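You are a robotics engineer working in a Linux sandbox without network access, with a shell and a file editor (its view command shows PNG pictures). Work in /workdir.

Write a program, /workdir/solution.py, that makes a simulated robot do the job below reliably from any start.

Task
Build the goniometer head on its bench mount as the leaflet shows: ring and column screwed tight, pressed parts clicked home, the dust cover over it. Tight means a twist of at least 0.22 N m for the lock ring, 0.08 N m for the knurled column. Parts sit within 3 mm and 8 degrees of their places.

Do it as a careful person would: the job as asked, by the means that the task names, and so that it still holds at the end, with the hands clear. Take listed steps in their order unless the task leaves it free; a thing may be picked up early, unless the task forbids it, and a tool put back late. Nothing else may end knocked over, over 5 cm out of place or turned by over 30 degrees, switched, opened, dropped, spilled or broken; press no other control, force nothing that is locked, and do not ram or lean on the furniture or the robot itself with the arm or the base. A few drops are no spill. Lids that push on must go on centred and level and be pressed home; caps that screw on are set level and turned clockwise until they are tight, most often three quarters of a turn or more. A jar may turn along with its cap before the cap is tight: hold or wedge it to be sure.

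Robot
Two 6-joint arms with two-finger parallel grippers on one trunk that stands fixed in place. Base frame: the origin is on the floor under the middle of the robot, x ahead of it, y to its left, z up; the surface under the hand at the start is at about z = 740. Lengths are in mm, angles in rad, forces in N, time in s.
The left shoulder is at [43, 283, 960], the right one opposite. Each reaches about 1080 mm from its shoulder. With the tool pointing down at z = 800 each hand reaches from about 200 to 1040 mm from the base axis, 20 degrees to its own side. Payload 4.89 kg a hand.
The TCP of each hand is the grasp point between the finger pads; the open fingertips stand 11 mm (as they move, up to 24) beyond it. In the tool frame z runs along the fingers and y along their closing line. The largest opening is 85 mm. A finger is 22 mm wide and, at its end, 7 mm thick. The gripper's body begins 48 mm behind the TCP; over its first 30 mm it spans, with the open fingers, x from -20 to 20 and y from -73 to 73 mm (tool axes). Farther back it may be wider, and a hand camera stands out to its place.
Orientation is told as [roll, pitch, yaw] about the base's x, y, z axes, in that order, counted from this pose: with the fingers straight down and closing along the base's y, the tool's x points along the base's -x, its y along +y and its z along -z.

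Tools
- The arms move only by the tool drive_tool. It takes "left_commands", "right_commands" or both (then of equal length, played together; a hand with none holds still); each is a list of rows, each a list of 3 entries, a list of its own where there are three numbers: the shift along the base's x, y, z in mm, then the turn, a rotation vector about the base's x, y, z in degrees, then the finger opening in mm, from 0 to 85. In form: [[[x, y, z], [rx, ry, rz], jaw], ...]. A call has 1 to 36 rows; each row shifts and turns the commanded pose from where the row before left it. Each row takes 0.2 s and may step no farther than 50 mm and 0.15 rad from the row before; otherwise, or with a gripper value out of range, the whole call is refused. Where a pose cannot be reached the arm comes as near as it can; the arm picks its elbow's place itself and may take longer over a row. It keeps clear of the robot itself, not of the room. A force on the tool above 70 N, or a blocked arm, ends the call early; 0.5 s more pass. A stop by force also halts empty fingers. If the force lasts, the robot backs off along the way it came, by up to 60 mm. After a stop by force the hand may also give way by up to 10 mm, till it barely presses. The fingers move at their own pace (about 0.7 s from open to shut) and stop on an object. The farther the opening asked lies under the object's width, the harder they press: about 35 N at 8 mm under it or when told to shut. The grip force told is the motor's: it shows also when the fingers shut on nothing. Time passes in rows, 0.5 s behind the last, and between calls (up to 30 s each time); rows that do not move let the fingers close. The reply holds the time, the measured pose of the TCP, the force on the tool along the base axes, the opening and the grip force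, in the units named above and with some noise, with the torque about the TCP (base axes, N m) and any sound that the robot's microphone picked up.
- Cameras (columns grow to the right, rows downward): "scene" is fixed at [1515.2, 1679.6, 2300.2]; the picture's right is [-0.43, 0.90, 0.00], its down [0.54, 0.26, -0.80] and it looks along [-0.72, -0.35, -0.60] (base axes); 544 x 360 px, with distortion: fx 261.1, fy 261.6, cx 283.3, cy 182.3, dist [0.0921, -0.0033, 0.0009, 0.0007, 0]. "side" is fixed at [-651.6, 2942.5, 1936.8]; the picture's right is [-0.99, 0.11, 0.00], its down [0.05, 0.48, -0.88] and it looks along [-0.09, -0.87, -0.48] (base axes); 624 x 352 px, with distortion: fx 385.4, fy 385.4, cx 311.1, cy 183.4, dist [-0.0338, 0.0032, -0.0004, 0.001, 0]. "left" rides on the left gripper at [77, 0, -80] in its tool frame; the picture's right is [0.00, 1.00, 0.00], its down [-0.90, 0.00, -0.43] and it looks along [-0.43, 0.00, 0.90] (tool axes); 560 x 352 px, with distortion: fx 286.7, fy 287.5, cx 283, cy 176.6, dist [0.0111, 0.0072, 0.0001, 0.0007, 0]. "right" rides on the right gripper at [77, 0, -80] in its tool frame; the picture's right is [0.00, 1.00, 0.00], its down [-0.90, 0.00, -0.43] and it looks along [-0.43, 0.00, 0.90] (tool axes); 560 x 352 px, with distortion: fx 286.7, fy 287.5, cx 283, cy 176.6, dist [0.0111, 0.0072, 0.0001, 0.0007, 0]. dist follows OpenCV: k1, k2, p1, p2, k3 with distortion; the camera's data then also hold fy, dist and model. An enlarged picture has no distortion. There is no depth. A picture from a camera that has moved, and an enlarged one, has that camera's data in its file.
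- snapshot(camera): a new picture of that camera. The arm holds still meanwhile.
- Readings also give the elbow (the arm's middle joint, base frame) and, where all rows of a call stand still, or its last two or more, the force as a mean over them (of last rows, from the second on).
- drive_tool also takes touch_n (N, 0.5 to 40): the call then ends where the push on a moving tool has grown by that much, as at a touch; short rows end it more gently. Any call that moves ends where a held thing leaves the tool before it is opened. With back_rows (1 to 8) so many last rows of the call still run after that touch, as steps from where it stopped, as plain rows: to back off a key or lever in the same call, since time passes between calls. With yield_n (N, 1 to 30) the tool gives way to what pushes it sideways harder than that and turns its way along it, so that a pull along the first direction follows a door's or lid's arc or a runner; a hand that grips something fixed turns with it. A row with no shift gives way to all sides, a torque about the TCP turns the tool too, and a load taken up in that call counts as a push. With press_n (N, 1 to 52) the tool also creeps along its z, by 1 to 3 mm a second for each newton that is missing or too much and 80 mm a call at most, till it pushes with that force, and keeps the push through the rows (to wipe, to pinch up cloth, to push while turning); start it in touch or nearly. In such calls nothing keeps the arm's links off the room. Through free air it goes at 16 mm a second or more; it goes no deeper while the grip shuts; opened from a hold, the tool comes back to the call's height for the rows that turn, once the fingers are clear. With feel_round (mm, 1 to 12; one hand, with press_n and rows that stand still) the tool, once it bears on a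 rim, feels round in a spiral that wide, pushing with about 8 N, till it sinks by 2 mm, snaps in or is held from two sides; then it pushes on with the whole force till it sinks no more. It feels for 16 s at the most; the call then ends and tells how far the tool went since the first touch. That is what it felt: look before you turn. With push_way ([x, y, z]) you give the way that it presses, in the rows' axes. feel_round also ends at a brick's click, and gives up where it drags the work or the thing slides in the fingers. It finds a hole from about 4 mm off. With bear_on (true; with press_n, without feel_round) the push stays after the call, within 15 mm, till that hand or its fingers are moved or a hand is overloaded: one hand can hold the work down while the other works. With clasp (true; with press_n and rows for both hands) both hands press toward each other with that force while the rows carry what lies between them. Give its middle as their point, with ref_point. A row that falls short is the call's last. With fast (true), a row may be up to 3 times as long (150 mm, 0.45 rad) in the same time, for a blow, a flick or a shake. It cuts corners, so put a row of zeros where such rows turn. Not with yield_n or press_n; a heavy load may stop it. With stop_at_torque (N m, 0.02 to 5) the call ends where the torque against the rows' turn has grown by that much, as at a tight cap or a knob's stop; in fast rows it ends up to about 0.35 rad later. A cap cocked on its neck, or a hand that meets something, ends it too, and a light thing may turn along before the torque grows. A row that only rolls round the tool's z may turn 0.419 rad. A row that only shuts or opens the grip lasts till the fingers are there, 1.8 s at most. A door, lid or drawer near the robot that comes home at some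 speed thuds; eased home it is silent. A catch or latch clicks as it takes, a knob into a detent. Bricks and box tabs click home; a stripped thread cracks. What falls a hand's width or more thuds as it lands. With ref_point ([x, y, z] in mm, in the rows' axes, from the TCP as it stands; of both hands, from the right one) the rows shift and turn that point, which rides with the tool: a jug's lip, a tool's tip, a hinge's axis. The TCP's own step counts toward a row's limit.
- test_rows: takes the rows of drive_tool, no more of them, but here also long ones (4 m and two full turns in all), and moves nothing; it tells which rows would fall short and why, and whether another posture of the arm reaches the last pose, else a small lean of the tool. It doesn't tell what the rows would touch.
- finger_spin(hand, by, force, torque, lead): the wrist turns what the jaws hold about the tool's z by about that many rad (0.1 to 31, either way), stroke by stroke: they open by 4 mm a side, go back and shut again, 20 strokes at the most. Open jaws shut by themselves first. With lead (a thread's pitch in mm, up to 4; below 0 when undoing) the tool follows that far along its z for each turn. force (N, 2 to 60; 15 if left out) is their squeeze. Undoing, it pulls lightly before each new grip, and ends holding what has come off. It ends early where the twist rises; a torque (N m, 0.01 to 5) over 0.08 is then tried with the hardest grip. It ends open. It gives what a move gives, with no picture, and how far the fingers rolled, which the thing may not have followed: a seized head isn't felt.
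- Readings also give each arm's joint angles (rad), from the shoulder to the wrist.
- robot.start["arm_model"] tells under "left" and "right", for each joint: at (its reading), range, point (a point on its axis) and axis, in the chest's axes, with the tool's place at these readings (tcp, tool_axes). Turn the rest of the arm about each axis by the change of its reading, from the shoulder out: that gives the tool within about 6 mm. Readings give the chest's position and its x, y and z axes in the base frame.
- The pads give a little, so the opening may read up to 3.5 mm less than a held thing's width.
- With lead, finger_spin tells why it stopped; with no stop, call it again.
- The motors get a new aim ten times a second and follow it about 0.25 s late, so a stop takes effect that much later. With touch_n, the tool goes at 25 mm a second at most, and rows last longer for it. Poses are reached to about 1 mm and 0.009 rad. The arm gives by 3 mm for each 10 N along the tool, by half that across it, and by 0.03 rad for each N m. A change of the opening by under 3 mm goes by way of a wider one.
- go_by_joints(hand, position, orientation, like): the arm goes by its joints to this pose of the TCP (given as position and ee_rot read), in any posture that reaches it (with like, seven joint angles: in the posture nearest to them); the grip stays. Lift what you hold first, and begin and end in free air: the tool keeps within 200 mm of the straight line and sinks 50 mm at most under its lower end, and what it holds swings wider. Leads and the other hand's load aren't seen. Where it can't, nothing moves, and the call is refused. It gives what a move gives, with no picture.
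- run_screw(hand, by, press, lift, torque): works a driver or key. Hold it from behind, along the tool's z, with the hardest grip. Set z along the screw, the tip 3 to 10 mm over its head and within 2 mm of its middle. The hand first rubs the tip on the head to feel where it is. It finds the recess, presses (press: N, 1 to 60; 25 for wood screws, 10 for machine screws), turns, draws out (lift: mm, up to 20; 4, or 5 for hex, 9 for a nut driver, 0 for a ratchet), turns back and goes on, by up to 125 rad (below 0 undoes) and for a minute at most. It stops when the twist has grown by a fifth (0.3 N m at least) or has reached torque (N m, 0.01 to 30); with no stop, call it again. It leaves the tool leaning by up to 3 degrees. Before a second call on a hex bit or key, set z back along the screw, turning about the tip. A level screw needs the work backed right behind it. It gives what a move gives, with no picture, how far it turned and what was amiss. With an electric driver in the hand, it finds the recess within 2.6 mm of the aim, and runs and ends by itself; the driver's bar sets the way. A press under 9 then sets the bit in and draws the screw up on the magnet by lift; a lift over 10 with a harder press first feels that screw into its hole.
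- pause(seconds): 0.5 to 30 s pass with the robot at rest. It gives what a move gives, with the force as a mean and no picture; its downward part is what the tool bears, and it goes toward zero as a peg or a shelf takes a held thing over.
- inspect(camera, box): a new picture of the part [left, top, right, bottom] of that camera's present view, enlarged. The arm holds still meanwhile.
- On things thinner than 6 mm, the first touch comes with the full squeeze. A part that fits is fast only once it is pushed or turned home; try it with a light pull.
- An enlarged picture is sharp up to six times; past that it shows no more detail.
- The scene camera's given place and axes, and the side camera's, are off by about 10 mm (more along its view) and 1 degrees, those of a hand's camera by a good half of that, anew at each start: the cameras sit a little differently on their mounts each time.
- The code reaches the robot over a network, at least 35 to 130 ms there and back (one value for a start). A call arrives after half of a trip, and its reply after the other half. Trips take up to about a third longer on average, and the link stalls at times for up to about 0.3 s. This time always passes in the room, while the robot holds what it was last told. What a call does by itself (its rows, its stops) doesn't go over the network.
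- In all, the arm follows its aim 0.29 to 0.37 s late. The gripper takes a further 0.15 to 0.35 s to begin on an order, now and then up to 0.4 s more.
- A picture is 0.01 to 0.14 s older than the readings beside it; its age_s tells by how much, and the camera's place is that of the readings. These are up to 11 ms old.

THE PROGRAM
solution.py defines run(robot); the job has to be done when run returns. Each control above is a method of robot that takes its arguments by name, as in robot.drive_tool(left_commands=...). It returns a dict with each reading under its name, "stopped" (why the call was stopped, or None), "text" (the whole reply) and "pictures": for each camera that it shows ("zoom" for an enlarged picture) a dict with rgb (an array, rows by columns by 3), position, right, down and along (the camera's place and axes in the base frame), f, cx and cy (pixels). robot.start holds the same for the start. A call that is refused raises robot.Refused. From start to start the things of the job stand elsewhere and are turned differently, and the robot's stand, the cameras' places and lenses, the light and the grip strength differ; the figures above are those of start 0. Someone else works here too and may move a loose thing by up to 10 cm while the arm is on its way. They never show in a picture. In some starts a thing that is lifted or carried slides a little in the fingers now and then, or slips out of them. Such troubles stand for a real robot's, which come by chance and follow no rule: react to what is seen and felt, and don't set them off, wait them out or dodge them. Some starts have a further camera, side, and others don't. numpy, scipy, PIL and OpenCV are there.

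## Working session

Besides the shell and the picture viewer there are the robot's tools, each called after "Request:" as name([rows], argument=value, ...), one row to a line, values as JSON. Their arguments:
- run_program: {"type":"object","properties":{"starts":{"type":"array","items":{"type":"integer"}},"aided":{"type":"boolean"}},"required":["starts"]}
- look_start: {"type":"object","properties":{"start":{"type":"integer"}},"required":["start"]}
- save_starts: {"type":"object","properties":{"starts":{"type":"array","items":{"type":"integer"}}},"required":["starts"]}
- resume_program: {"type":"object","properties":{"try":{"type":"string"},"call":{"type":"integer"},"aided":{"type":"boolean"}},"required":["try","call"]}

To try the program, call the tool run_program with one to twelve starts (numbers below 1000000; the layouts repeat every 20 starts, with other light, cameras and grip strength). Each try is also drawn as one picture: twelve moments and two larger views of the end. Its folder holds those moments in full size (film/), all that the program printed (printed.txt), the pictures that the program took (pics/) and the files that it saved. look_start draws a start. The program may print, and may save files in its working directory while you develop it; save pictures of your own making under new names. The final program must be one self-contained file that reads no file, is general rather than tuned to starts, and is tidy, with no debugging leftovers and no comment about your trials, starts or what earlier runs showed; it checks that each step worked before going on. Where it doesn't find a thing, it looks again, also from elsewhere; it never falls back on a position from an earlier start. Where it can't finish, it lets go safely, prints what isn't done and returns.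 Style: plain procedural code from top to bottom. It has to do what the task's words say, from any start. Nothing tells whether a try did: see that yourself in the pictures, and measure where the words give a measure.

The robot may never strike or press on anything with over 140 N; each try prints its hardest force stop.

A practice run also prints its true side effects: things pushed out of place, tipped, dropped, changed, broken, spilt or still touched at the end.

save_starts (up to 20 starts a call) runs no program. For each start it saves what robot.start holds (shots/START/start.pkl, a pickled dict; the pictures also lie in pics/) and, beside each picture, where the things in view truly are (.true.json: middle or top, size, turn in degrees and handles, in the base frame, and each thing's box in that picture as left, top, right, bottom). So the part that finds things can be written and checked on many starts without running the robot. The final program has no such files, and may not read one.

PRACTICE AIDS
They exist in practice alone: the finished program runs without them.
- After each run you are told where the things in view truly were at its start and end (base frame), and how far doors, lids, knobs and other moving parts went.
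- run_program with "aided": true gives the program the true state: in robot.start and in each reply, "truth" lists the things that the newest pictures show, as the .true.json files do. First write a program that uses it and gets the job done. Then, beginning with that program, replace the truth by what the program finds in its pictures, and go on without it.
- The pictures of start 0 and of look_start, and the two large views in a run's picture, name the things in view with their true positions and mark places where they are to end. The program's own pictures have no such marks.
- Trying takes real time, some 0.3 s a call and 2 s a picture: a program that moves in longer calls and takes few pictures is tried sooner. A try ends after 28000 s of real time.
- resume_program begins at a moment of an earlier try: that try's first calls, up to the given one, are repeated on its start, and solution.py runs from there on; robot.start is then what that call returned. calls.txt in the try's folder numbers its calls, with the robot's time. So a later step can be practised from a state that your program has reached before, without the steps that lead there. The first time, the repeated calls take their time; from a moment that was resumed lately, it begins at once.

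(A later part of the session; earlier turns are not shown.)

```bash
cd /workdir; cat src/c_finding.py src/d_motion.py
```

```text
# ---------------------------------------------------------------- what is where

scenery = {}   # board, leaflet
built = {}     # the mount and what is fitted to it
loose = {}     # parts that lie about
RESTING = (20, 20, 0.005, 5e-4, 5e-4, 1)   # a fit's slack for a part that can only shift and turn on its support


def kind_of(name):
    return name.rstrip("12")


def ground(points):
    """Height of the table, the board and its fittings, or the mount, under these points."""
    heights = np.full(len(points), TABLE_Z)
    if "board" in scenery:
        local = put(inv(scenery["board"]), points)[:, :2]
        x, y = local.T
        for low, high in SHAPES["board"]["bounds"]:
            heights[(x > low[0]) & (x < high[0]) & (y > low[1]) & (y < high[1])] = BOARD_Z + high[2]
        distance = norm(points[:, :2] - built["mount"][:2, 3], axis=1)
        heights[distance < 55] = BOARD_Z + 12
        heights[distance < 35] = BOARD_Z + 20
    return heights


def settled(shape, T, rounds=3):
    """The pose in which a part comes to rest near this one."""
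    for _ in range(rounds):
        points, middle = put(T, shape["points"][::2]), put(T, shape["middle"])
        lifts = np.c_[points[:, :2] - middle[:2], ground(points) - points[:, 2]]
        faces = ConvexHull(np.vstack([lifts, [0, 0, -999]])).equations
        faces = faces[faces[:, 2] > 0.05]
        a, b, c, d = faces[np.argmax(faces[:, 3] / faces[:, 2])]
        T = frame(z=-d / c) @ turned(onto([0, 0, 1], [a, b, c]), middle) @ T
    return T


def resting_ways(kind):
    """The orientations in which a part can lie on a flat surface, upright first."""
    shape = SHAPES[kind]
    if "ways" not in shape:
        starts = [pitched(a) for a in (0, 90, 166)]
        if kind not in ROUND:
            starts += [pitched(90) @ frame(yaw=a) for a in (90, 180, 270)]
        shape["ways"] = []
        for T in starts:
            T = settled(shape, T, 6)
            T[:3, 3] -= put(T, shape["middle"]) * [1, 1, 0] + [0, 0, TABLE_Z]
            shape["ways"].append(T)
    return shape["ways"]


def near_step(shape, T):
    return np.ptp(ground(put(T, shape["middle"]) + ring_of(16) * (shape["radius"] + 3))) > 0


def tipped(shape, T, shifts):
    """The different poses in which a part could rest here if the steps lay a little aside."""
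    poses = [settled(shape, T)]
    for shift in np.vstack([ring_of(4) * length for length in shifts]) if near_step(shape, T) else ():
        pose = frame(*-shift) @ settled(shape, frame(*shift) @ T)
        if all(norm(rotation_of(pose @ inv(other))) > 0.015 * max(shifts) for other in poses):
            poses.append(pose)
    return poses


def guesses(kind, view, pixel, upright):
    """Poses in which a part of this kind would show at that pixel."""
    shape, poses = SHAPES[kind], []
    if kind == "mount":
        return [frame(*on_plane(view, pixel, BOARD_Z + 12)[:2], BOARD_Z)]
    if kind == "cover" and upright:
        knob = on_plane(view, pixel, BOARD_Z + 155)
        return [turned(0.16 * a, knob) @ frame(*knob[:2], BOARD_Z - 3) for a in [np.zeros(3), *ring_of(8)]]
    for way in resting_ways(kind)[:1] if upright else resting_ways(kind)[1:]:
        spot = on_plane(view, pixel, BOARD_Z + put(way, shape["middle"])[2])
        symmetric = kind in ROUND and abs(way[2, 2]) > 0.99
        for yaw in range(0, 1 if symmetric else 180 if kind == "upper" and upright else 360, 12):
            T = frame(*spot[:2], ground(spot[None])[0], yaw) @ way
            if near_step(shape, T):
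                poses += tipped(shape, T, (2, 4, 6, 9) if symmetric else (7,))
                if symmetric:
                    poses += [frame(z=3) @ turned(0.5 * a, put(T, shape["middle"])) @ T for a in ring_of(4)]
            poses.append(T)
    return poses


def colours(view):
    if "colours" not in view:
        smooth = cv2.GaussianBlur(view["rgb"].astype(np.float32) / 255, (0, 0), 1.2)
        hue, strength, light = cv2.split(cv2.cvtColor(smooth, cv2.COLOR_RGB2HSV))
        window = np.ones((int(42 * view["f"] / max(view["T"][2, 3] - BOARD_Z, 120)) | 1,) * 2, np.uint8)
        shade = light / (cv2.morphologyEx(cv2.blur(light, (7, 7)), cv2.MORPH_CLOSE, window) + 1e-3)
        view["colours"] = dict(
            gold=(hue > 30) & (hue < 52) & (strength > 0.42), orange=(hue > 15) & (hue < 32) & (strength > 0.65),
            red=((hue < 15) | (hue > 345)) & (strength > 0.45), blue=(hue > 205) & (hue < 240) & (strength > 0.42),
            dark=(shade < 0.58) & (strength < 0.4), black=(light < 0.55 * np.median(light)) & (strength < 0.4),
            grey=(shade > 0.4) & (strength < 0.36), bright=(strength > 0.42) & (light > 0.15))
    return view["colours"]


def silhouette(view, pieces):
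    """The pixels covered by (corners, pose) pieces."""
    mask = np.zeros(view["rgb"].shape[:2], np.uint8)
    for corners, T in pieces:
        if put(inv(view["T"]) @ T, corners)[:, 2].min() > 30:
            cv2.fillConvexPoly(mask, cv2.convexHull(project(view, put(T, corners)).astype(np.int32)), 1)
    return mask


def painted(kind, T, view):
    """The pixels where a part would show its colour; of the clear cover, that is the knob."""
    return silhouette(view, [(corners, T) for corners in SHAPES[kind]["corners"][-1 if kind == "cover" else 0:]])


def likeness(kind, T, view):
    """How well a part explains its patch of the picture: its colour inside and not around, and all edges there."""
    shape = SHAPES[kind]
    per_mm = view["f"] / max(put(inv(view["T"]) @ T, shape["middle"])[2], 60)
    body = painted(kind, T, view)
    if body.sum() < 20:
        return 0.0
    x, y, width, height = cv2.boundingRect(body)
    edge = int(6 * per_mm)
    patch = np.s_[max(y - edge, 0):y + height + edge, max(x - edge, 0):x + width + edge]
    gap = cv2.distanceTransform(1 - body[patch], cv2.DIST_L2, 3) / per_mm
    paint = colours(view)[COLOUR[kind]][patch]
    worth = min(1.0, paint[gap == 0].mean() / 0.6)
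    if COLOUR[kind] != "grey":
        worth *= np.clip(1.2 - 1.3 * paint[(gap > 2) & (gap < 5)].sum() / max(((gap > 2) & (gap < 5)).sum(), 1), 0.1, 1)
    drawn = np.ones_like(body)
    pixels = project(view, visible_edges(shape, T, view, 9999)[0])
    worth *= inside(view, project(view, put(T, shape["points"]))).mean() ** 3
    drawn[tuple(np.round(pixels[inside(view, pixels)]).astype(int).T[::-1])] = 0
    near = cv2.distanceTransform(drawn[patch], cv2.DIST_L2, 3) < 1 + 0.7 * shape["step"] * per_mm
    strong = (norm(np.dstack([g[patch] for g in gradients(view)]), axis=2) - 0.03).clip(0, 0.08) * (gap < 3)
    return worth * (strong * near).sum() / max(strong.sum(), 1e-6)


def spots(kind, view):
    """Places, not explained by known things, round which this kind of part may lie: (worth, pixel, point)."""
    height = BOARD_Z + (155 if kind == "cover" else 12)
    per_mm = view["f"] / max(view["T"][2, 3] - height, 100)
    disc = cv2.getStructuringElement(cv2.MORPH_ELLIPSE, (2 * int(3 * per_mm) + 1,) * 2)
    colour, known = COLOUR[kind], list(view["fingers"])
    if kind not in ("mount", "cover"):
        for name, T in {**scenery, **built, **loose}.items():
            if colour in ("grey", "dark") or name == "leaflet":
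                known += [(c, T) for c in SHAPES[kind_of(name)]["corners"][int(name in ("board", "cover")):]]
    taken = silhouette(view, known)
    if colour == "grey":
        rim = silhouette(view, [(SHAPES["board"]["corners"][0], scenery["board"])])
        taken |= colours(view)["bright"] | cv2.morphologyEx(rim, cv2.MORPH_GRADIENT, disc[::2, ::2])
        edges = (norm(np.dstack(gradients(view)), axis=2) - 0.025).clip(0, 0.05) * (1 - cv2.dilate(taken, disc))
        worth = cv2.GaussianBlur(edges * 50, (0, 0), 12 * per_mm)
    else:
        mask = cv2.morphologyEx((1 - taken) & colours(view)[colour], cv2.MORPH_OPEN, disc)
        sigma = per_mm * dict(mount=30, ring=17, cover=8).get(kind, 0.45 * SHAPES[kind]["radius"])
        worth = cv2.GaussianBlur(mask.astype(np.float32), (0, 0), sigma)
    window = np.ones((int(20 * per_mm) | 1,) * 2, np.uint8)
    peaks = ((worth >= cv2.dilate(worth, window)) & (worth > 0.15)).astype(np.uint8)
    pixels = cv2.connectedComponentsWithStats(cv2.dilate(peaks, disc))[3][1:]
    return [(worth[int(v), int(u)], np.array([u, v]), on_plane(view, (u, v), height)) for u, v in pixels]


def may_lie_at(point, kind):
    if kind == "mount":
        return True
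    x, y, _ = put(inv(scenery["leaflet"]), point) if "leaflet" in scenery else (-99, 0, 0)
    return norm(point[:2] - built["mount"][:2, 3]) > 30 and (x < (40 if kind == "cover" else 8) or abs(y) > 215)


def refined(kind, T, views):
    """Fits a guess of a loose part. Returns how well it matches, and the pose."""
    shape = SHAPES[kind]
    if kind == "mount":
        around = project(views[0], put(T, ring_of(360) * -46.5 + [0, 0, 12])).astype(np.float32)
        light = cv2.remap(views[0]["rgb"], around[None], None, cv2.INTER_LINEAR)[0].sum(1)
        label = np.argmax(np.convolve(np.tile(light, 3), np.ones(37), "same")[360:720])
        T, match = fit(shape, T @ frame(yaw=label), views, (20, 20, 8, 0.002, 0.002, 1))
    elif kind == "cover":
        T, match = fit(shape, T, views, (20, 20, 1, 0.1, 0.1, 0.1), (8, 5, 3, 2, 1.2, 1.2))
    else:
        T, match = fit(shape, T, views, (20, 20, 0.1, 0.02, 0.02, 1), (3, 2, 1.2))
        T, match = max((fit(shape, pose, views, RESTING, (1.5, 1.0, 0.6, 0.6)) for pose in tipped(shape, T, (1, 2.5))),
                       key=lambda f: f[1] - 0.03 * put(f[0], shape["middle"])[2])
    return match * np.mean([likeness(kind, T, view) for view in views]), T


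def notched(T, view):
    """Above zero where the upper slide's groove shows in its ends, below zero where it shows in its sides."""
    T, total = fit(SHAPES["upper"], T, [view], (3, 3, 0.005, 5e-4, 5e-4, 0.01))[0], 0.0
    patch = np.array(list(itertools.product([15], (-2, 0, 2), (1.2, 2.2, 3.2))))
    for quarter in range(4):
        face = T @ frame(yaw=90 * quarter)
        sight = put(inv(face), view["T"][:3, 3]) - [15, 0, 0]
        pixels = project(view, put(face, [patch + [0, y, 0] for y in (0, -11, 11)])).astype(np.float32)
        if sight[0] > 0.15 * norm(sight) and inside(view, pixels).all():
            shades = cv2.remap(view["rgb"], pixels, None, cv2.INTER_LINEAR).mean(1) + 10
            hues = shades / shades.sum(1, keepdims=True)
            contrast = norm(hues[1:] - hues[0], axis=1).min() + 0.2 * abs(np.log(shades[1:].sum(1) / shades[0].sum())).min()
            total += (-1) ** quarter * sight[0] / norm(sight) * (min(contrast, 0.14) - 0.06)
    return total


def likeliest(kind, T, views, slack):
    """Fits a pose and settles which way round the part lies, among the ways that look almost the same."""
    shape, poses = SHAPES[kind], [T]
    if kind in ("ring", "pin", "cup"):
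        lying = abs(T[2, 2]) < 0.5
        across = np.cross([0, 0, 1], T[:3, 2]) if lying else T[:3, 0]
        middle = [0, 0, 18 if kind == "pin" and lying else shape["points"][:, 2].max() / 2]
        poses.append(turned(np.pi * across / norm(across), put(T, middle)) @ T)
    tries = [fit(shape, pose, views, slack, (1.5, 1.0, 0.6, 0.4, 0.4)) for pose in poses]
    T, match = max(tries, key=lambda f: support(shape, f[0], views) + 4 * (f is tries[0]))
    if kind == "upper" and sum(notched(T, view) for view in views) < -0.007:
        T = T @ frame(yaw=90)
    return T, match


def propped(shape, T, views):
    """The pose or, where that explains two views far better, one in which the part leans on something."""
    starts = [T] + [frame(z=2) @ turned(0.25 * a, put(T, shape["middle"])) @ T for a in ring_of(4)]
    free = max((fit(shape, start, views, (20, 20, 2, 0.3, 0.3, 1))[0] for start in starts), key=lambda F: support(shape, F, views))
    better = support(shape, T, views) < 0.7 * support(shape, free, views)
    return free if better and norm(onto(T[:3, 2], free[:3, 2])) > 0.07 else T


def keyed(T, views):
    """The base's pose, turned to where the views show its key."""
    for turns in (range(0, 360, 3), np.arange(-4, 4.1, 0.5)):
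        T = max((T @ frame(yaw=yaw) for yaw in turns), key=lambda pose: support(KEY, pose, views))
    return T


def sightings(kind, views, upright, near=None, together=False):
    """What looks like this kind of part, as (match, kind, pose). With together, all views count at once."""
    places = [(worth, pixel, view) for view in views[:1 if together else None] for worth, pixel, point in spots(kind, view)
              if may_lie_at(point, kind) and (near is None or norm(point[:2] - near[:2]) < 45)]
    most = 60 if kind == "cover" and upright else 6 if COLOUR[kind] == "grey" else 12
    shape, found = SHAPES[kind], []
    roughs = [(locate(shape, guesses(kind, view, pixel, upright), view, min(0.8 * shape["radius"], 24)), view)
              for _, pixel, view in sorted(places, key=lambda place: -place[0])[:most]]
    for rough, view in sorted(roughs, key=lambda r: -r[0][0][0])[:4 if kind in ("cover", "mount") else None]:
        for worth, T in rough[:4]:
            if worth > max(0.1, 0.75 * rough[0][0]):
                match, T = refined(kind, T, views if together else [view])
                found.append((match * (1 if upright else 0.85), kind, T))
    return found


def stitched(tiles):
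    """One view from four enlarged pictures taken from the same place, evened out in brightness."""
    images = []
    for i, tile in enumerate(tiles):
        height, width = tile["rgb"].shape[:2]
        shift = tiles[0]["centre"] - tile["centre"] - (i % 2 * width, i // 2 * height)
        images.append(cv2.warpAffine(tile["rgb"].astype(np.float32) + 1, np.c_[np.eye(2), shift], (width, height),
                                     borderMode=cv2.BORDER_REPLICATE))
    rows = [np.hstack([a, b * np.median(a[:, -3] / b[:, 2], axis=0)]) for a, b in (images[:2], images[2:])]
    whole = np.vstack([rows[0], rows[1] * np.median(rows[0][-3] / rows[1][2], axis=0)])
    return dict(tiles[0], rgb=whole.clip(0, 255).astype(np.uint8))


def find_scenery(views):
    mount = built["mount"]
    scenery["board"] = fit(SHAPES["board"], mount, views, (20, 20, 0.01, 1e-4, 1e-4, 0.1), (6, 4, 2.5, 1.5, 1))[0]
    shape, most = SHAPES["leaflet"], 40
    for view in views:
        poses = [mount @ frame(x, y, TABLE_Z - BOARD_Z, yaw) for x in (180, 210, 240) for y in range(-150, 151, 30)
                 for yaw in (-2, 0, 2)]
        poses = [T for T in poses if inside(view, project(view, put(T, shape["points"]))).sum() > 40]
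        for _, T in locate(shape, poses, view, 17, 1.2)[:12] if poses else ():
            T, match = fit(shape, T, views, (20, 20, 0.01, 1e-4, 1e-4, 0.1), (4, 2.5, 1.5, 1.2))
            matched = match ** 2 * sum(len(measure(shape, T, v, 1)[0]) for v in views)
            if matched > most and put(inv(mount), T[:3, 3])[0] > 162:
                scenery["leaflet"], most = T, matched
    return most


# ---------------------------------------------------------------- the arms

SIDE = dict(left=1, right=-1)
DOWN = np.diag([-1.0, 1, -1, 1])   # the tool pointing down
UP = np.array([0, 0, 1.0])
GIVE = np.array([0.15, 0.15, 0.42])   # mm that the arm gives for each newton
now = {}       # the robot and its newest readings
aim = {}       # each hand's commanded pose
jaw = {}       # and opening
seating = {}   # how each camera sits on its gripper
held = {}      # the part in the fingers: name, hand, width, and its pose in the tool frame


class Setback(Exception):
    """A step has failed, and the part at hand has to be looked for anew."""


def ask(control, **arguments):
    now.update(getattr(now["robot"], control)(**arguments))
    heard = now["text"].partition("heard:")[2]
    now["snaps"] += heard.count("snap") + heard.count("click") - heard.count("pop")
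    if held and now[held["hand"] + "_opening"] < held["width"] - 5:
        hand = held["hand"]
        aim[hand] = pose_of(hand)
        held.clear()
        raise Setback("it has left the fingers")


def pose_of(hand):
    T = frame(*now[hand + "_position"])
    T[:3, :3] = Rotation.from_euler("xyz", now[hand + "_ee_rot"]).as_matrix()
    return T @ DOWN


def force_on(hand):
    return np.array(now[hand + "_contact_force"])


def arm_at(hand, angles):
    """The tool's pose and each joint's point and axis at these joint angles."""
    model, T, joints = now["arm_model"][hand], frame(*now["chest position"]), []
    for point, axis, angle in zip(np.array(model["point"]), np.array(model["axis"]), angles - model["at"]):
        joints.append((put(T, point), T[:3, :3] @ axis))
        T = T @ turned(axis * angle, point)
    tool = frame(*model["tcp"])
    tool[:3, :3] = np.transpose(model["tool_axes"])
    return T @ tool, *np.transpose(joints, (1, 0, 2))


def angles_for(hand, T):
    """The joint angles that give a tool pose with the elbow up, or None where that is out of reach."""
    model = now["arm_model"][hand]
    angles = np.array(model["at"], float)
    angles[6] -= SIDE[hand] * math.radians(yaw_of(inv(arm_at(hand, angles)[0]) @ T))
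    for _ in range(25):
        tool, points, axes = arm_at(hand, angles)
        error = np.r_[(T[:3, 3] - tool[:3, 3]) / 300, rotation_of(T @ inv(tool))]
        if norm(error) < 0.003:
            angles[6] = math.radians(wrapped(math.degrees(angles[6])))
            low, high = np.transpose(model["range"]) + np.outer([1, -1], [0.1, 0.1, -1, 0.25, 0.1, 0.1, 0.06])
            return angles if (angles > low).all() and (angles < high).all() and math.sin(angles[5]) > 0.35 else None
        J = np.c_[np.cross(axes, tool[:3, 3] - points) / 300, axes].T
        step = J.T @ np.linalg.solve(J @ J.T + 1e-3 * np.eye(6), error)
        angles += step / max(1, 2 * np.abs(step).max())
    return None


def way(hand, start, goal, step=45, turn=0.14):
    """Poses along the straight way to a goal, with the wrist going round the way that its range allows."""
    swing = onto(start[:3, 2], goal[:3, 2])
    twist = yaw_of(inv(turned(swing) @ start) @ goal)
    ends = [angles_for(hand, T) for T in (start, goal)] if abs(twist) > 20 else [None, None]
    if ends[1] is not None:
        roll = ends[1][6] - (now[hand + "_joint angles"] if ends[0] is None else ends[0])[6]
        twist += 360 * round((-SIDE[hand] * math.degrees(roll) - twist) / 360)
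    shift = goal[:3, 3] - start[:3, 3]
    count = 1 + int(max(norm(shift) / step, math.hypot(norm(swing), math.radians(twist)) / turn))
    poses = [turned(swing * k, start[:3, 3]) @ start @ frame(yaw=twist * k) for k in np.arange(1, count + 1) / count]
    return [frame(*(shift * (i + 1) / count)) @ T for i, T in enumerate(poses)]


def drive(hand, poses, rest=0, **options):
    """Takes the tool through these poses, a row each, and rests. False if it was stopped or fell short."""
    poses = [aim[hand], *poses]
    poses += poses[-1:] * rest
    rows = [[(b[:3, 3] - a[:3, 3]).tolist(), np.degrees(rotation_of(b @ inv(a))).tolist(), float(jaw[hand])]
            for a, b in zip(poses, poses[1:])]
    for first in range(0, len(rows), 36):
        ask("drive_tool", **{hand + "_commands": rows[first:first + 36]}, **options)
        if now["stopped"] or "out of reach" in now["text"]:
            aim[hand] = pose_of(hand)
            return False
    aim[hand], felt = poses[-1], frame(*(-force_on(hand) * GIVE)) @ pose_of(hand)
    if "press_n" in options or rest > 1 and norm(felt[:3, 3] - aim[hand][:3, 3]) > 2.2:
        aim[hand] = felt
    return True


def move(hand, goal, step=45, rest=0, **options):
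    return drive(hand, way(hand, aim[hand], goal, step), rest, **options)


def shift(hand, by, step=10, rest=0, **options):
    return move(hand, frame(*by) @ aim[hand], step, rest, **options)


def set_jaw(hand, opening):
    if abs(opening - jaw[hand]) > 0.1:
        jaw[hand] = opening
        drive(hand, [], 1)


def home_in(hand, goal, point=(0, 0, 0), within=(0.45, 0.45, 1.2)):
    """Nudges the tool, in free air, until a point that rides with it is where the goal pose puts it."""
    for attempt in range(4):
        error = put(goal, point) - put(pose_of(hand), point)
        if norm(error / within) < 1 + 0.25 * attempt or norm(force_on(hand)) > 4:
            break
        shift(hand, error * 0.7, rest=2)
    aim[hand] = frame(*(put(pose_of(hand), point) - put(goal, point))) @ goal


def relax(hand, across=np.zeros(3)):
    """Gives way, except along the given direction, until the tool hardly bears on anything."""
    for _ in range(3):
        force = force_on(hand) - (force_on(hand) @ across) * across
        if norm(force) < 2.8:
            break
        shift(hand, force * GIVE, rest=2)


# ---------------------------------------------------------------- keeping clear

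def skin(shape):
    """Points all over a shape."""
    if "skin" not in shape:
        step, points = 2.5 * shape["step"], [shape["points"]]
        for planes, (low, high) in zip(shape["hulls"], shape["bounds"]):
            grid = np.mgrid[tuple(slice(a, b + step, step) for a, b in zip(low, high))].reshape(3, -1).T
            outside = grid @ planes[:, :3].T + planes[:, 3]
            near = np.abs(outside.max(1)) < 0.6 * step
            grid = grid[near] - outside[near].max(1)[:, None] * planes[outside[near].argmax(1), :3]
            points.append(grid[(grid @ planes[:, :3].T + planes[:, 3]).max(1) < 0.1])
        shape["skin"] = np.vstack(points)
    return shape["skin"]


def obstacles(*without):
    """Rows of x, y, z and the berth to give that point, for everything that stands on the table."""
    rows = [np.zeros((0, 4))]
    for name, T in {**scenery, **built, **loose}.items():
        if name not in without:
            points = put(T, skin(SHAPES[kind_of(name)]))
            if name == "board":
                edges = put(T, SHAPES[name]["points"])
                points = np.vstack([points[points[:, 2] > BOARD_Z + 0.5], edges[edges[:, 2] > BOARD_Z - 0.5]])
            berth = dict(cover=6, leaflet=7).get(name, 1.5 if name in built or name == "board" else 2.5)
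            rows.append(np.c_[points, np.full(len(points), berth)])
    return np.vstack(rows)


def clearance(T, boxes, cloud):
    """The least gap between boxes that ride with the tool and the obstacles or the ground."""
    corners = put(T, corners_of(boxes).reshape(-1, 3))
    near = ((cloud[:, :3] > corners.min(0) - 30) & (cloud[:, :3] < corners.max(0) + 30)).all(1)
    points = put(inv(T), cloud[near, :3])
    gaps = [(norm(points - points.clip(b[::2], b[1::2]), axis=1) - cloud[near, 3]).min(initial=30) for b in boxes]
    return min(*gaps, (corners[:, 2] - ground(corners)).min())


def arm_fits(hand, T, cloud):
    """Whether the arm reaches a pose with its wrist and forearm clear of everything."""
    angles = angles_for(hand, T)
    if angles is None or T[2, 2] > -0.6 and T[0, 2] > 0.3:   # leaning far back, the hand would meet the forearm
        return False
    chain = arm_at(hand, angles)[1][3:]
    balls = np.vstack([np.linspace(a, b, 8) for a, b in zip(chain, chain[1:])])
    cloud = cloud[cloud[:, 2] > balls[:, 2].min() - 75][::3]
    if balls[:, 2].min() < BOARD_Z + 75 or (balls[:, 1] * SIDE[hand]).min() < -230:
        return False
    if "board" in scenery and balls[:, 1].min() < scenery["board"][1, 3] - WALL + 92:
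        return False
    return (norm(balls[:, None] - cloud[:, :3], axis=2).T > np.interp(range(24), (18, 23), (72, 52))).all()


def outline(hand, opening):
    """The hand and its load as boxes in the tool frame."""
    if held.get("hand") != hand:
        return hand_boxes(opening, opening)
    points = put(held["pose"], SHAPES[kind_of(held["name"])]["points"])
    return np.vstack([hand_boxes(held["width"], held["width"]), np.c_[points.min(0), points.max(0)].ravel()])


def at_least(T, z):
    return frame(z=max(0, z - T[2, 3])) @ T


def cleared(hand, T, gap):
    """The pose, raised as far as is needed to leave this gap round the hand."""
    boxes, cloud = outline(hand, 85), obstacles()
    while clearance(T, boxes, cloud) < gap:
        T = frame(z=10) @ T
    return T


def travel(hand, goal, opening=None, rest=3, lowest=950):
    """Goes up, across and down to a goal. A load is carried no higher than is safe."""
    cloud, start = obstacles(), aim[hand]
    boxes = outline(hand, max(now[hand + "_opening"], opening or 0))
    for level in range(830 if held else lowest, 1120, 30):
        across = way(hand, at_least(start, level), at_least(goal, level), 25)
        if all(clearance(T, boxes, cloud) > 10 for T in across) and all(arm_fits(hand, T, cloud) for T in across[::3]):
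            break
    else:
        level = 1040
    stops = [start, at_least(start, level), at_least(goal, level), goal]
    legs = [way(hand, a, b, 25 if held else 45) if norm(a - b) > 1e-6 else [] for a, b in zip(stops, stops[1:])]
    arrived = True
    if opening is not None and abs(opening - jaw[hand]) > 0.1:
        arrived = drive(hand, legs.pop(0))
        jaw[hand] = opening
    if not (arrived and drive(hand, [T for leg in legs for T in leg[:] + leg[-1:]], rest)):
        raise Setback("the arm was stopped on its way")


def park(hand):
    goal = frame(430, 420 * SIDE[hand], 1060) @ DOWN
    if norm(aim[hand] - goal) > 5:
        travel(hand, goal, 85, rest=0)


def make_way_for(hand):
    park("right" if hand == "left" else "left")
```

```bash
cd /workdir; cat src/e_looking.py src/f_handling.py
```

```text
# ---------------------------------------------------------------- looking

ORDER = ("base", "ring", "rail", "lower", "pin1", "upper", "pin2", "column", "cup", "sample", "cover")
ALIKE = (("cover",), ("sample",), ("lower",), ("upper",), ("ring", "column"), ("pin", "cup"), ("base", "rail"))
VANTAGES = itertools.cycle(((0, 0), (55, 50), (-40, 130), (0, 0), (55, 50), (20, -70)))   # each survey looks from somewhat elsewhere
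leads = []         # sightings from the last survey that have not been looked into
false_leads = []   # places where there was nothing to grip


def picture(hand, box):
    ask("inspect", camera=hand, box=[int(round(edge)) for edge in box])
    return view_of(now["pictures"]["zoom"], pose_of(hand), seating[hand], now[hand + "_opening"])


def look_at(hand, points, border):
    """An enlarged picture that holds these points and a border (mm) round them."""
    lens = now["lenses"][hand]
    height, width = lens["rgb"].shape[:2]
    points = put(inv(pose_of(hand) @ CAMERA @ seating[hand]), np.reshape(points, (-1, 3)))
    depths = points[:, 2:].clip(30)
    pixels = np.vstack([(points[:, :2] + side * border) / depths * lens["f"] + (lens["cx"], lens["cy"]) for side in (-1, 1)])
    half = np.array([1.6, 1]) * np.clip(max(np.ptp(pixels, axis=0) / [1.6, 1]), height / 6, height - 4) / 2
    middle = np.clip((pixels.min(0) + pixels.max(0)) / 2, half, (width, height) - half)
    return picture(hand, np.r_[middle - half, middle + half])


def middle_of(name, T):
    return put(T, SHAPES[kind_of(name)]["middle"])


def photograph_table():
    """Pictures from high above: per place its hand, a wide view and four enlarged tiles."""
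    shots, (dx, dy) = [], next(VANTAGES)
    for x in (687, 437):
        for hand in SIDE:
            travel(hand, frame(x + dx, SIDE[hand] * (200 + dy), 1060) @ DOWN, 85)
        for hand in SIDE:
            height, width = now["lenses"][hand]["rgb"].shape[:2]
            tiles = [picture(hand, (u, v, u + 184, v + 115)) for v in (0, 115) for u in (99, 283)]
            shots.append((hand, picture(hand, (0, 0, width, height - 2)), stitched(tiles)))
    return shots


def calibrate_camera(hand):
    """Looks at the mount from several places to learn how the camera sits on the gripper."""
    make_way_for(hand)
    s, views = SIDE[hand], []
    for x, y, z, yaw in ((-90, 130, 260, 0), (10, 0, 260, 0), (0, -130, 260, 0), (0, 0, 105, 60), (0, 0, 85, -30), (0, 0, 85, -120)):
        goal = frame(*built["mount"][:3, 3]) @ frame(x, s * y, z, s * yaw) @ DOWN
        travel(hand, cleared(hand, goal, 15), 85, lowest=830)
        views.append(look_at(hand, put(built["mount"], ring_of(12) * 55 + [0, 0, 12]), 12))
    offset, mount, match = calibrate(views, built["mount"])
    if match > 0.4:
        seating[hand], built["mount"] = seating[hand] @ offset, mount
    return match > 0.4


def note_place(name, T):
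    for other in [other for other, there in loose.items() if norm(middle_of(other, there) - middle_of(name, T)) < 11]:
        del loose[other]
    loose[name] = T


def take_stock(shots):
    """Gives each missing part the best sighting that is not something else."""
    for kinds in ALIKE:
        wanted = [name for name in ORDER if kind_of(name) in kinds and name not in {**built, **loose}]
        views = [wide if kinds == ("cover",) else sharp for _, wide, sharp in shots]
        found = []
        for kind in dict.fromkeys(map(kind_of, wanted)):
            upright = sightings(kind, views, True)
            doubtful = SHAPES[kind]["radius"] < 20 or max([match for match, _, _ in upright], default=0) < 0.3
            found += upright + (sightings(kind, views, False) if doubtful else [])
        for match, kind, T in sorted(found, key=lambda f: -f[0]):
            middle = middle_of(kind, T)
            if match > (0.17 if kind == "cover" else 0.08) and all(norm(middle - place) > 12 for place in false_leads):
                leads.append((kind, T))
                free = [name for name in wanted if kind_of(name) == kind and name not in loose]
                if free and all(norm(middle - middle_of(*other)) > 0.75 * (SHAPES[kind]["radius"] + 10) for other in loose.items()):
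                    loose[free[0]] = T


def survey():
    """Maps the table anew. The cover is tall enough to be in the way, so it is never left off the map lightly."""
    cover = loose.get("cover")
    loose.clear()
    leads.clear()
    for _ in range(3):
        take_stock(photograph_table())
        if cover is not None:
            loose.setdefault("cover", cover)
        if "cover" in loose:
            break


def get_bearings():
    """Finds the mount, calibrates both cameras on it and maps the table."""
    for _ in range(3):
        shots = photograph_table()
        mounts = sightings("mount", [view for shot in shots for view in shot[1:]], True)
        if not mounts:
            continue
        mount = max(mounts, key=lambda f: f[0])[2]
        built["mount"] = scenery["board"] = frame(*mount[:2, 3], BOARD_Z, yaw_of(mount))
        covers = sightings("cover", [wide for _, wide, _ in shots], True)
        if covers:
            loose["cover"] = max(covers, key=lambda f: f[0])[2]
        before = dict(seating)
        if all(calibrate_camera(hand) or calibrate_camera(hand) for hand in SIDE):
            for hand, *views in shots:
                for view in views:
                    view["T"] = view["T"] @ inv(before[hand]) @ seating[hand]
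            find_scenery([view for shot in shots for view in shot[1:]])
            loose.clear()
            take_stock(shots)
            if "cover" not in loose:
                survey()
            return True
    return False


def view_from_above(hand, point, size, offsets):
    """A picture of a spot from the first of these places that is in reach and has a free sight of it."""
    cloud, choices = obstacles(), []
    for (x, y), z in itertools.product(offsets, (990, 1045)):
        goal = frame(point[0] + x, point[1] + y * SIDE[hand], z) @ DOWN
        if clearance(goal, outline(hand, 85), cloud) > 12 and arm_fits(hand, goal, cloud):
            eye = (goal @ CAMERA)[:3, 3]
            along = (cloud[:, :3] - point) @ (eye - point) / norm(eye - point)
            aside = norm(np.cross(cloud[:, :3] - point, eye - point), axis=1) / norm(eye - point)
            choices.append((((along > 25) & (aside < size) & (cloud[:, 2] > point[2] + 12)).any(), len(choices), goal))
            if not choices[-1][0]:
                break
    if not choices:
        raise Setback("there is no place to look from")
    travel(hand, min(choices)[2], 85)
    return look_at(hand, point, size + 16)


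def identify(kind, T):
    """Looks closely at a sighting from two sides. Returns the kind and pose of what lies there, or None."""
    point, size = middle_of(kind, T), SHAPES[kind]["radius"]
    hand = "left" if point[1] > 0 else "right"
    make_way_for(hand)
    views = [view_from_above(hand, point, size, offsets) for offsets in (
        ((-60, -90), (-60, 90), (-85, 0), (40, -170), (40, 170)), ((30, 30), (0, 60), (-30, 60), (-70, 80)))][::-1]
    wanted = {kind_of(name) for name in ORDER if name not in built}
    match, again = refined(kind, locate(SHAPES[kind], [T], views[0], 10)[0][1], views)
    found = [(0.9 * match, kind, again)]
    for other in next(kinds for kinds in ALIKE if kind in kinds):
        if other in wanted:
            upright = sightings(other, views, True, point, True)
            doubtful = SHAPES[other]["radius"] < 20 or max([match for match, _, _ in upright], default=0) < 0.3
            found += upright + (sightings(other, views, False, point, True) if doubtful else [])
    found = [f for f in found if norm(middle_of(f[1], f[2]) - point) < size + 8]
    match, kind, T = max(found, key=lambda f: f[0], default=(0, None, None))
    if match < 0.12:
        return None
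    if kind != "cover":
        T = propped(SHAPES[kind], likeliest(kind, T, views, RESTING)[0], views)
    return kind, keyed(T, views) if kind == "base" else T


def find(name):
    """Makes sure where a loose part lies, searching the table anew if it is not where it was."""
    kind = kind_of(name)
    for surveys_left in (3, 2, 1, 0):
        places = [loose.pop(name)] if name in loose else []
        places += [T for other, T in leads if other == kind]
        for _ in range(3):
            if not places:
                break
            place = middle_of(kind, places[0])
            there = {other: loose.pop(other) for other in list(loose) if norm(middle_of(other, loose[other]) - place) < 11}
            seen = identify(kind, places[0])
            places = [T for T in places if norm(middle_of(kind, T) - place) > 20]
            leads[:] = [lead for lead in leads if norm(middle_of(*lead) - place) > 20]
            if seen and seen[0] == kind:
                leads[:] = [lead for lead in leads if lead[0] != kind or name == "pin1"]
                return note_place(name, seen[1])
            if seen:
                note_place(next(other for other in ORDER[::-1] if kind_of(other) == seen[0]), seen[1])
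            else:
                loose.update(there)
        if surveys_left:
            survey()
    raise LookupError(name)


# ---------------------------------------------------------------- picking up and putting down

# Where a part can be pinched: the turn of the fingers on it (None: any), its width, the middle of the two faces,
# their half length, their lowest and highest z, and the usual height of the fingertips.
GRIPS = dict(
    base=[(None, 26, (0, 0), 0, 6, 23, 8)],
    ring=[(None, 50, (0, 0), 0, 0, 16.5, 4.5)],
    rail=[(90, 30, (0, 0), 20, 0, 7, 1), (0, 49.7, (0, 4.25), 15, 0, 7, 1)],
    lower=[(90, 49.7, (-4.25, 0), 15, 0, 12, 2.5), (0, 30, (-4.25, 0), 24, 0, 12, 2.5)],
    upper=[(0, 30, (0, 0), 15, 0, 12, 2.5), (90, 30, (0, 0), 15, 5, 12, 2.5)],
    pin=[(None, 12, (0, 0), 0, 6.7, 29.2, 19.5)],
    column=[(None, 21.6, (0, 0), 0, 13, 23.2, 14)],
    cup=[(None, 18, (0, 0), 0, 0.5, 13.5, 2)],
    sample=[(None, 12, (0, 0), 0, 0.7, 11, 4)],
    cover=[(None, 20, (0, 0), 0, 141, 159, 146)],
)
SHIFTS = np.arange(-21.0, 22)
IN_FINGERS = (2, 1, 2, 0.005, 0.2, 0.005)   # a fit's slack, in the tool frame, for a part between the pads
tried = []   # the tool's orientations with which the part at hand has been reached for


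def depth_limits(tool, boxes, cloud):
    """For each shift along the tool's x, how far the tool must stay back along its z (below zero) to touch nothing."""
    x, y, z = put(inv(tool), cloud[:, :3]).T
    berth, limits = cloud[:, 3], np.zeros(len(SHIFTS))
    for x0, x1, y0, y1, z0, z1 in boxes:
        k = (y > y0 - berth) & (y < y1 + berth) & (z < z1 + berth) & (z > z0 - 45) & (x > x0 - 30) & (x < x1 + 30)
        hit = np.abs(x[k] - SHIFTS[:, None] - (x0 + x1) / 2) < (x1 - x0) / 2 + berth[k]
        limits = np.minimum(limits, np.where(hit, z[k] - z1 - berth[k] / 2, 0).min(1, initial=0))
    corners = (put(tool, corners_of(boxes)) + SHIFTS[:, None, None, None] * tool[:3, 0]).reshape(-1, 3)
    gaps = (corners[:, 2] - ground(corners)).reshape(len(SHIFTS), -1, 8).min(2) - np.where(np.arange(len(boxes)) < 4, 1.2, 8)
    return np.minimum(limits, gaps.min(1) / -tool[2, 2])


def holds(kind, T):
    """The ways to hold a part from above: tool pose in the part's frame, width, face points in the tool frame, lean."""
    level = math.degrees(math.atan2(T[2, 1], T[2, 0]))
    for turn, width, (x, y), half, low, high, tips in GRIPS[kind]:
        faces = np.array([(s, 0, z) for s in np.arange(-half, half + 1, 2) for z in np.arange(low + 0.25, high, 0.5)])
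        for yaw in level + np.arange(0, 360, 15) if turn is None else (turn, turn + 180):
            for lean in range(-180, 180, 15):
                tool = frame(z=tips + 7) @ pitched(lean) @ DOWN @ frame(z=7 - fingertip(width))
                grip = frame(x, y, 0, yaw) @ tool
                if (T @ grip)[2, 2] < -0.45 and abs((T @ grip)[2, 1]) < 0.52:
                    yield grip, width, put(inv(tool), faces), lean


def firmness(faces, width, depths):
    """For each shift, how much of a part's faces lies well between the pads; 1 is plenty."""
    between = (np.abs(faces[:, 0] - SHIFTS[:, None]) < 9.8) & (faces[:, 2] - depths[:, None] < fingertip(width) - 2.2)
    return np.minimum(between.sum(1) / (16 if len(faces) < 50 else 90), 1)


def plan(name, goals, berths=1.0):
    """The best hold that is free at the part and along one of the goals, each a cost and poses that end at it.

    Returns hand, grip, width, opening and goal, or None.
    """
    kind, T = kind_of(name), loose[name]
    cloud, own = obstacles(name) * [1, 1, 1, berths], put(T, skin(SHAPES[kind]))
    here, there = (cloud[norm(cloud[:, :3] - P[:3, 3], axis=1) < 330] for P in (T, goals[0][1][-1]))
    options, known = [], {}
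    for (grip, width, faces, lean), (cost, poses) in itertools.product(holds(kind, T), goals):
        if (poses[-1] @ grip)[2, 2] < -0.33:
            cost += 0.3 * abs(lean) + sum(tilt_of(P) ** 2 / 150 + 0.02 * abs(yaw_of(P)) for P in (T @ grip @ DOWN, poses[-1] @ grip @ DOWN))
            cost += 40 * max(0, 0.6 + (T @ grip @ CAMERA)[2, 2])
            cost += 12 * sum((R * (T @ grip)[:3, :3]).sum() > 2.7 for R in tried[:-1])
            options += [(cost - 0.05 * SIDE[hand] * T[1, 3] - gap, hand, gap, grip, width, faces, poses) for hand in SIDE for gap in (12, 6)]
    least, chosen = 999, None
    for cost, hand, gap, grip, width, faces, poses in sorted(options, key=lambda option: option[0]):
        if cost > least:
            break
        start, end = [(w, *(P @ grip).round(1).ravel()) for w, P in ((width + gap, T), (width, poses[-1]))]
        if start not in known:
            wider = own[np.abs(put(inv(T @ grip), own)[:, 1]) > width / 2 + 0.5]
            known[start] = depth_limits(T @ grip, hand_boxes(width + gap, width), np.vstack([here, np.c_[wider, np.full(len(wider), 1.5)]]))
        if firmness(faces, width, known[start]).max() < 0.4:
            continue
        if end not in known:
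            known[end] = np.min([depth_limits(P @ grip, hand_boxes(width + 7, width), there) for P in poses], axis=0)
        depths = np.minimum(known[start], known[end])
        firm = firmness(faces, width, depths)
        costs = cost + 40 * (1 - firm) + 0.3 * np.abs(SHIFTS) + 9999 * (firm < 0.4)
        if costs.min() < least:
            grip = grip @ frame(SHIFTS[costs.argmin()], 0, depths[costs.argmin()])
            for tool in (T @ grip, poses[-1] @ grip, at_least(T @ grip, 950), frame(z=60) @ poses[-1] @ grip):
                key = (hand, *tool[:3, :3].round(1).ravel(), *(tool[:3, 3] // 25))
                if key not in known:
                    known[key] = arm_fits(hand, tool, cloud)
                if not known[key]:
                    break
            else:
                least, chosen = costs.min(), (hand, grip, width, width + gap, poses[-1])
    return chosen


def free_spot(name):
    """A flat place in easy reach, as far as can be from everything else."""
    mount, cloud, radius = built["mount"], obstacles(name)[::4], 45 if name == "cover" else SHAPES[kind_of(name)]["radius"] + 8
    low, tall = (cloud[cloud[:, 2] > BOARD_Z + height, :2] for height in (0.5, 60))
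    best, spot = -math.inf, None
    for x, y in itertools.product(np.arange(460, mount[0, 3] + 120, 20), np.arange(-340, 341, 20)):
        point = np.array([x, y, 0.0])
        heights = ground(point + ring_of(12) * radius)
        if np.ptp(heights) == 0 and heights[0] <= BOARD_Z:
            worth = min(norm(low - (x, y), axis=1).min(), radius + 45) - 0.04 * norm(loose[name][:2, 3] - (x, y))
            if name == "cover":
                worth += 0.5 * min(norm(mount[:2, 3] - (x, y)), 230)
            else:
                worth += 0.2 * norm(tall - (x, y), axis=1).min(initial=250) - 0.06 * abs(y) + 25 * (heights[0] == BOARD_Z)
            if worth > best:
                best, spot = worth, frame(x, y, heights[0])
    return spot


def in_tool_frame(view, hand):
    back = inv(pose_of(hand))
    return dict(view, T=back @ view["T"], blockers=[(hulls, back @ B) for hulls, B in view["blockers"]])


def has_slid(hand):
    """Looks whether the held part sits otherwise in the fingers than when it was picked up, and notes how far down."""
    shape, (pose, before, best) = SHAPES[kind_of(held["name"])], held["at_first"]
    view = in_tool_frame(look_at(hand, put(pose_of(hand) @ pose, shape["points"]), 6), hand)
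    looks, match = fit(shape, before, [view], IN_FINGERS)
    if match > 0.65 * best:
        points, normals = visible_edges(shape, before, view)
        if held["name"] == "cover":
            held["pose"] = looks
        if held["name"] == "cover" or np.percentile(np.abs(((put(looks @ inv(before), points) - points) * normals).sum(1)), 85) < 1:
            return False
    slides = [frame(*(-pose_of(hand)[2, :3] * far)) for far in np.arange(-8, 10, 0.5)]
    held["pose"] = max(slides, key=lambda slide: support(shape, slide @ before, [view])) @ pose
    return True


def withdraw(hand, opening):
    """Opens the fingers and backs off."""
    held.clear()
    set_jaw(hand, min(opening, 85))
    move(hand, aim[hand] @ frame(z=-24), step=6)


def look_again(kind, T, view, slack, radius=0):
    """Corrects the pose of a part from one picture. Returns it with its match; a round part keeps its turn."""
    seen, match = likeliest(kind, T, [view], slack)
    if radius:
        elsewhere = likeliest(kind, locate(SHAPES[kind], [T], view, radius, 0.4)[0][1], [view], slack)
        seen, match = elsewhere if elsewhere[1] > match + 0.08 else (seen, match)
    sight, moved = middle_of(kind, seen) - view["T"][:3, 3], middle_of(kind, seen) - middle_of(kind, T)
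    if norm(rotation_of(inv(T) @ seen)) < 0.3:   # a grazing view tells little about the distance along it
        seen = frame(*(-sight * (sight @ moved) / (sight @ (sight * [1, 1, 4])))) @ seen
    return seen @ frame(yaw=-yaw_of(inv(T) @ seen) * (kind in ROUND)), match


def pick(name, hand, grip, width, opening):
    """Grips a part and lifts it. False, with the hand empty, if it lies another way round than it seemed."""
    kind, planned = kind_of(name), loose[name]
    shape, lean = SHAPES[kind], 0.03 if kind == "cover" else 5e-4
    tried.append((planned @ grip)[:3, :3])
    make_way_for(hand)
    travel(hand, planned @ grip @ frame(z=-40), opening)
    view = look_at(hand, put(planned, shape["points"]), 10)
    T, match = look_again(kind, planned, view, (20, 20, 10 * lean, lean, lean, 1), 7)
    if match < (0.2 if kind == "cover" else 0.4):
        raise Setback("it is not where it was")
    loose[name] = T
    if norm(middle_of(name, T) - middle_of(name, planned)) > (8 if kind == "cover" else 4):
        raise Setback("it has been moved")
    if norm(rotation_of(inv(planned) @ T)) > 0.3:
        return False

    tool = T @ grip
    move(hand, tool @ frame(z=-14), step=15, rest=2)
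    home_in(hand, tool @ frame(z=-14), (0, 0, 20), (1, 1, 1.5))
    if move(hand, aim[hand] @ frame(z=13.5), step=4, rest=2, touch_n=4):
        home_in(hand, tool, (0, 0, 20), (1.3, 1.3, 0.7))
    elif put(inv(tool), pose_of(hand)[:3, 3])[2] < -3:
        raise Setback("the fingers met something")
    else:
        move(hand, aim[hand] @ frame(z=-0.7), rest=2)
    set_jaw(hand, 0)
    if not -4 < now[hand + "_opening"] - width < 2.5:
        false_leads.extend([middle_of(name, T)] * (now[hand + "_opening"] < 3))
        withdraw(hand, opening)
        raise Setback("the fingers did not close on it")

    x, _, z = put(inv(pose_of(hand)), tool[:3, 3])
    gripped = pose_of(hand) @ frame(x, 0, z) @ inv(grip)
    view = look_at(hand, put(gripped, shape["points"]), 6)
    seen, match = look_again(kind, gripped, view, (2, 2, 10 * lean, lean, lean, 0.005))
    if match > 0.3 and norm(rotation_of(inv(gripped) @ seen)) > 0.35:
        loose[name] = seen
        withdraw(hand, opening)
        return False
    pose = inv(pose_of(hand)) @ (seen if match > 0.3 else gripped)
    held.update(name=name, hand=hand, width=width, pose=pose, origin=loose.pop(name),
                at_first=(pose, *fit(shape, pose, [in_tool_frame(view, hand)], IN_FINGERS)))
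    shift(hand, 24 * UP, step=6)
    return True


def put_down(hand, goal):
    """Sets the held part down gently in this pose and lets go of it."""
    name = held["name"]
    travel(hand, frame(z=22) @ goal @ inv(held["pose"]), rest=1)
    shift(hand, -10 * UP, step=5, touch_n=5)
    shift(hand, -18 * UP, step=1.5, rest=2, touch_n=2.5)
    relax(hand)
    loose[name] = settled(SHAPES[kind_of(name)], pose_of(hand) @ held["pose"])
    withdraw(hand, held["width"] + 7)


def set_aside(name):
    """Moves a part to a free place, upright if that can be done, else with its top away from the robot.

    False if it can't be gripped.
    """
    spot = free_spot(name)
    ways = resting_ways(kind_of(name))
    if kind_of(name) in ROUND:
        ways = [ways[0]] + [turned(np.radians(spin) * lying[:3, 2], lying[:3, 3]) @ lying for lying in ways[1:2] for spin in range(0, 360, 15)]
    goals = [(0, [spot @ frame(yaw=yaw) @ ways[0]]) for yaw in range(0, 360, 45)]
    goals += [(80 - 60 * lying[2, 2] + 0.2 * abs(yaw), [spot @ frame(yaw=yaw) @ lying]) for lying in ways[1:] for yaw in range(-90, 91, 45)]
    chosen = plan(name, goals) or plan(name, goals, 0.4)
    if chosen and pick(name, *chosen[:4]):
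        put_down(chosen[0], chosen[4])
    return chosen is not None
```

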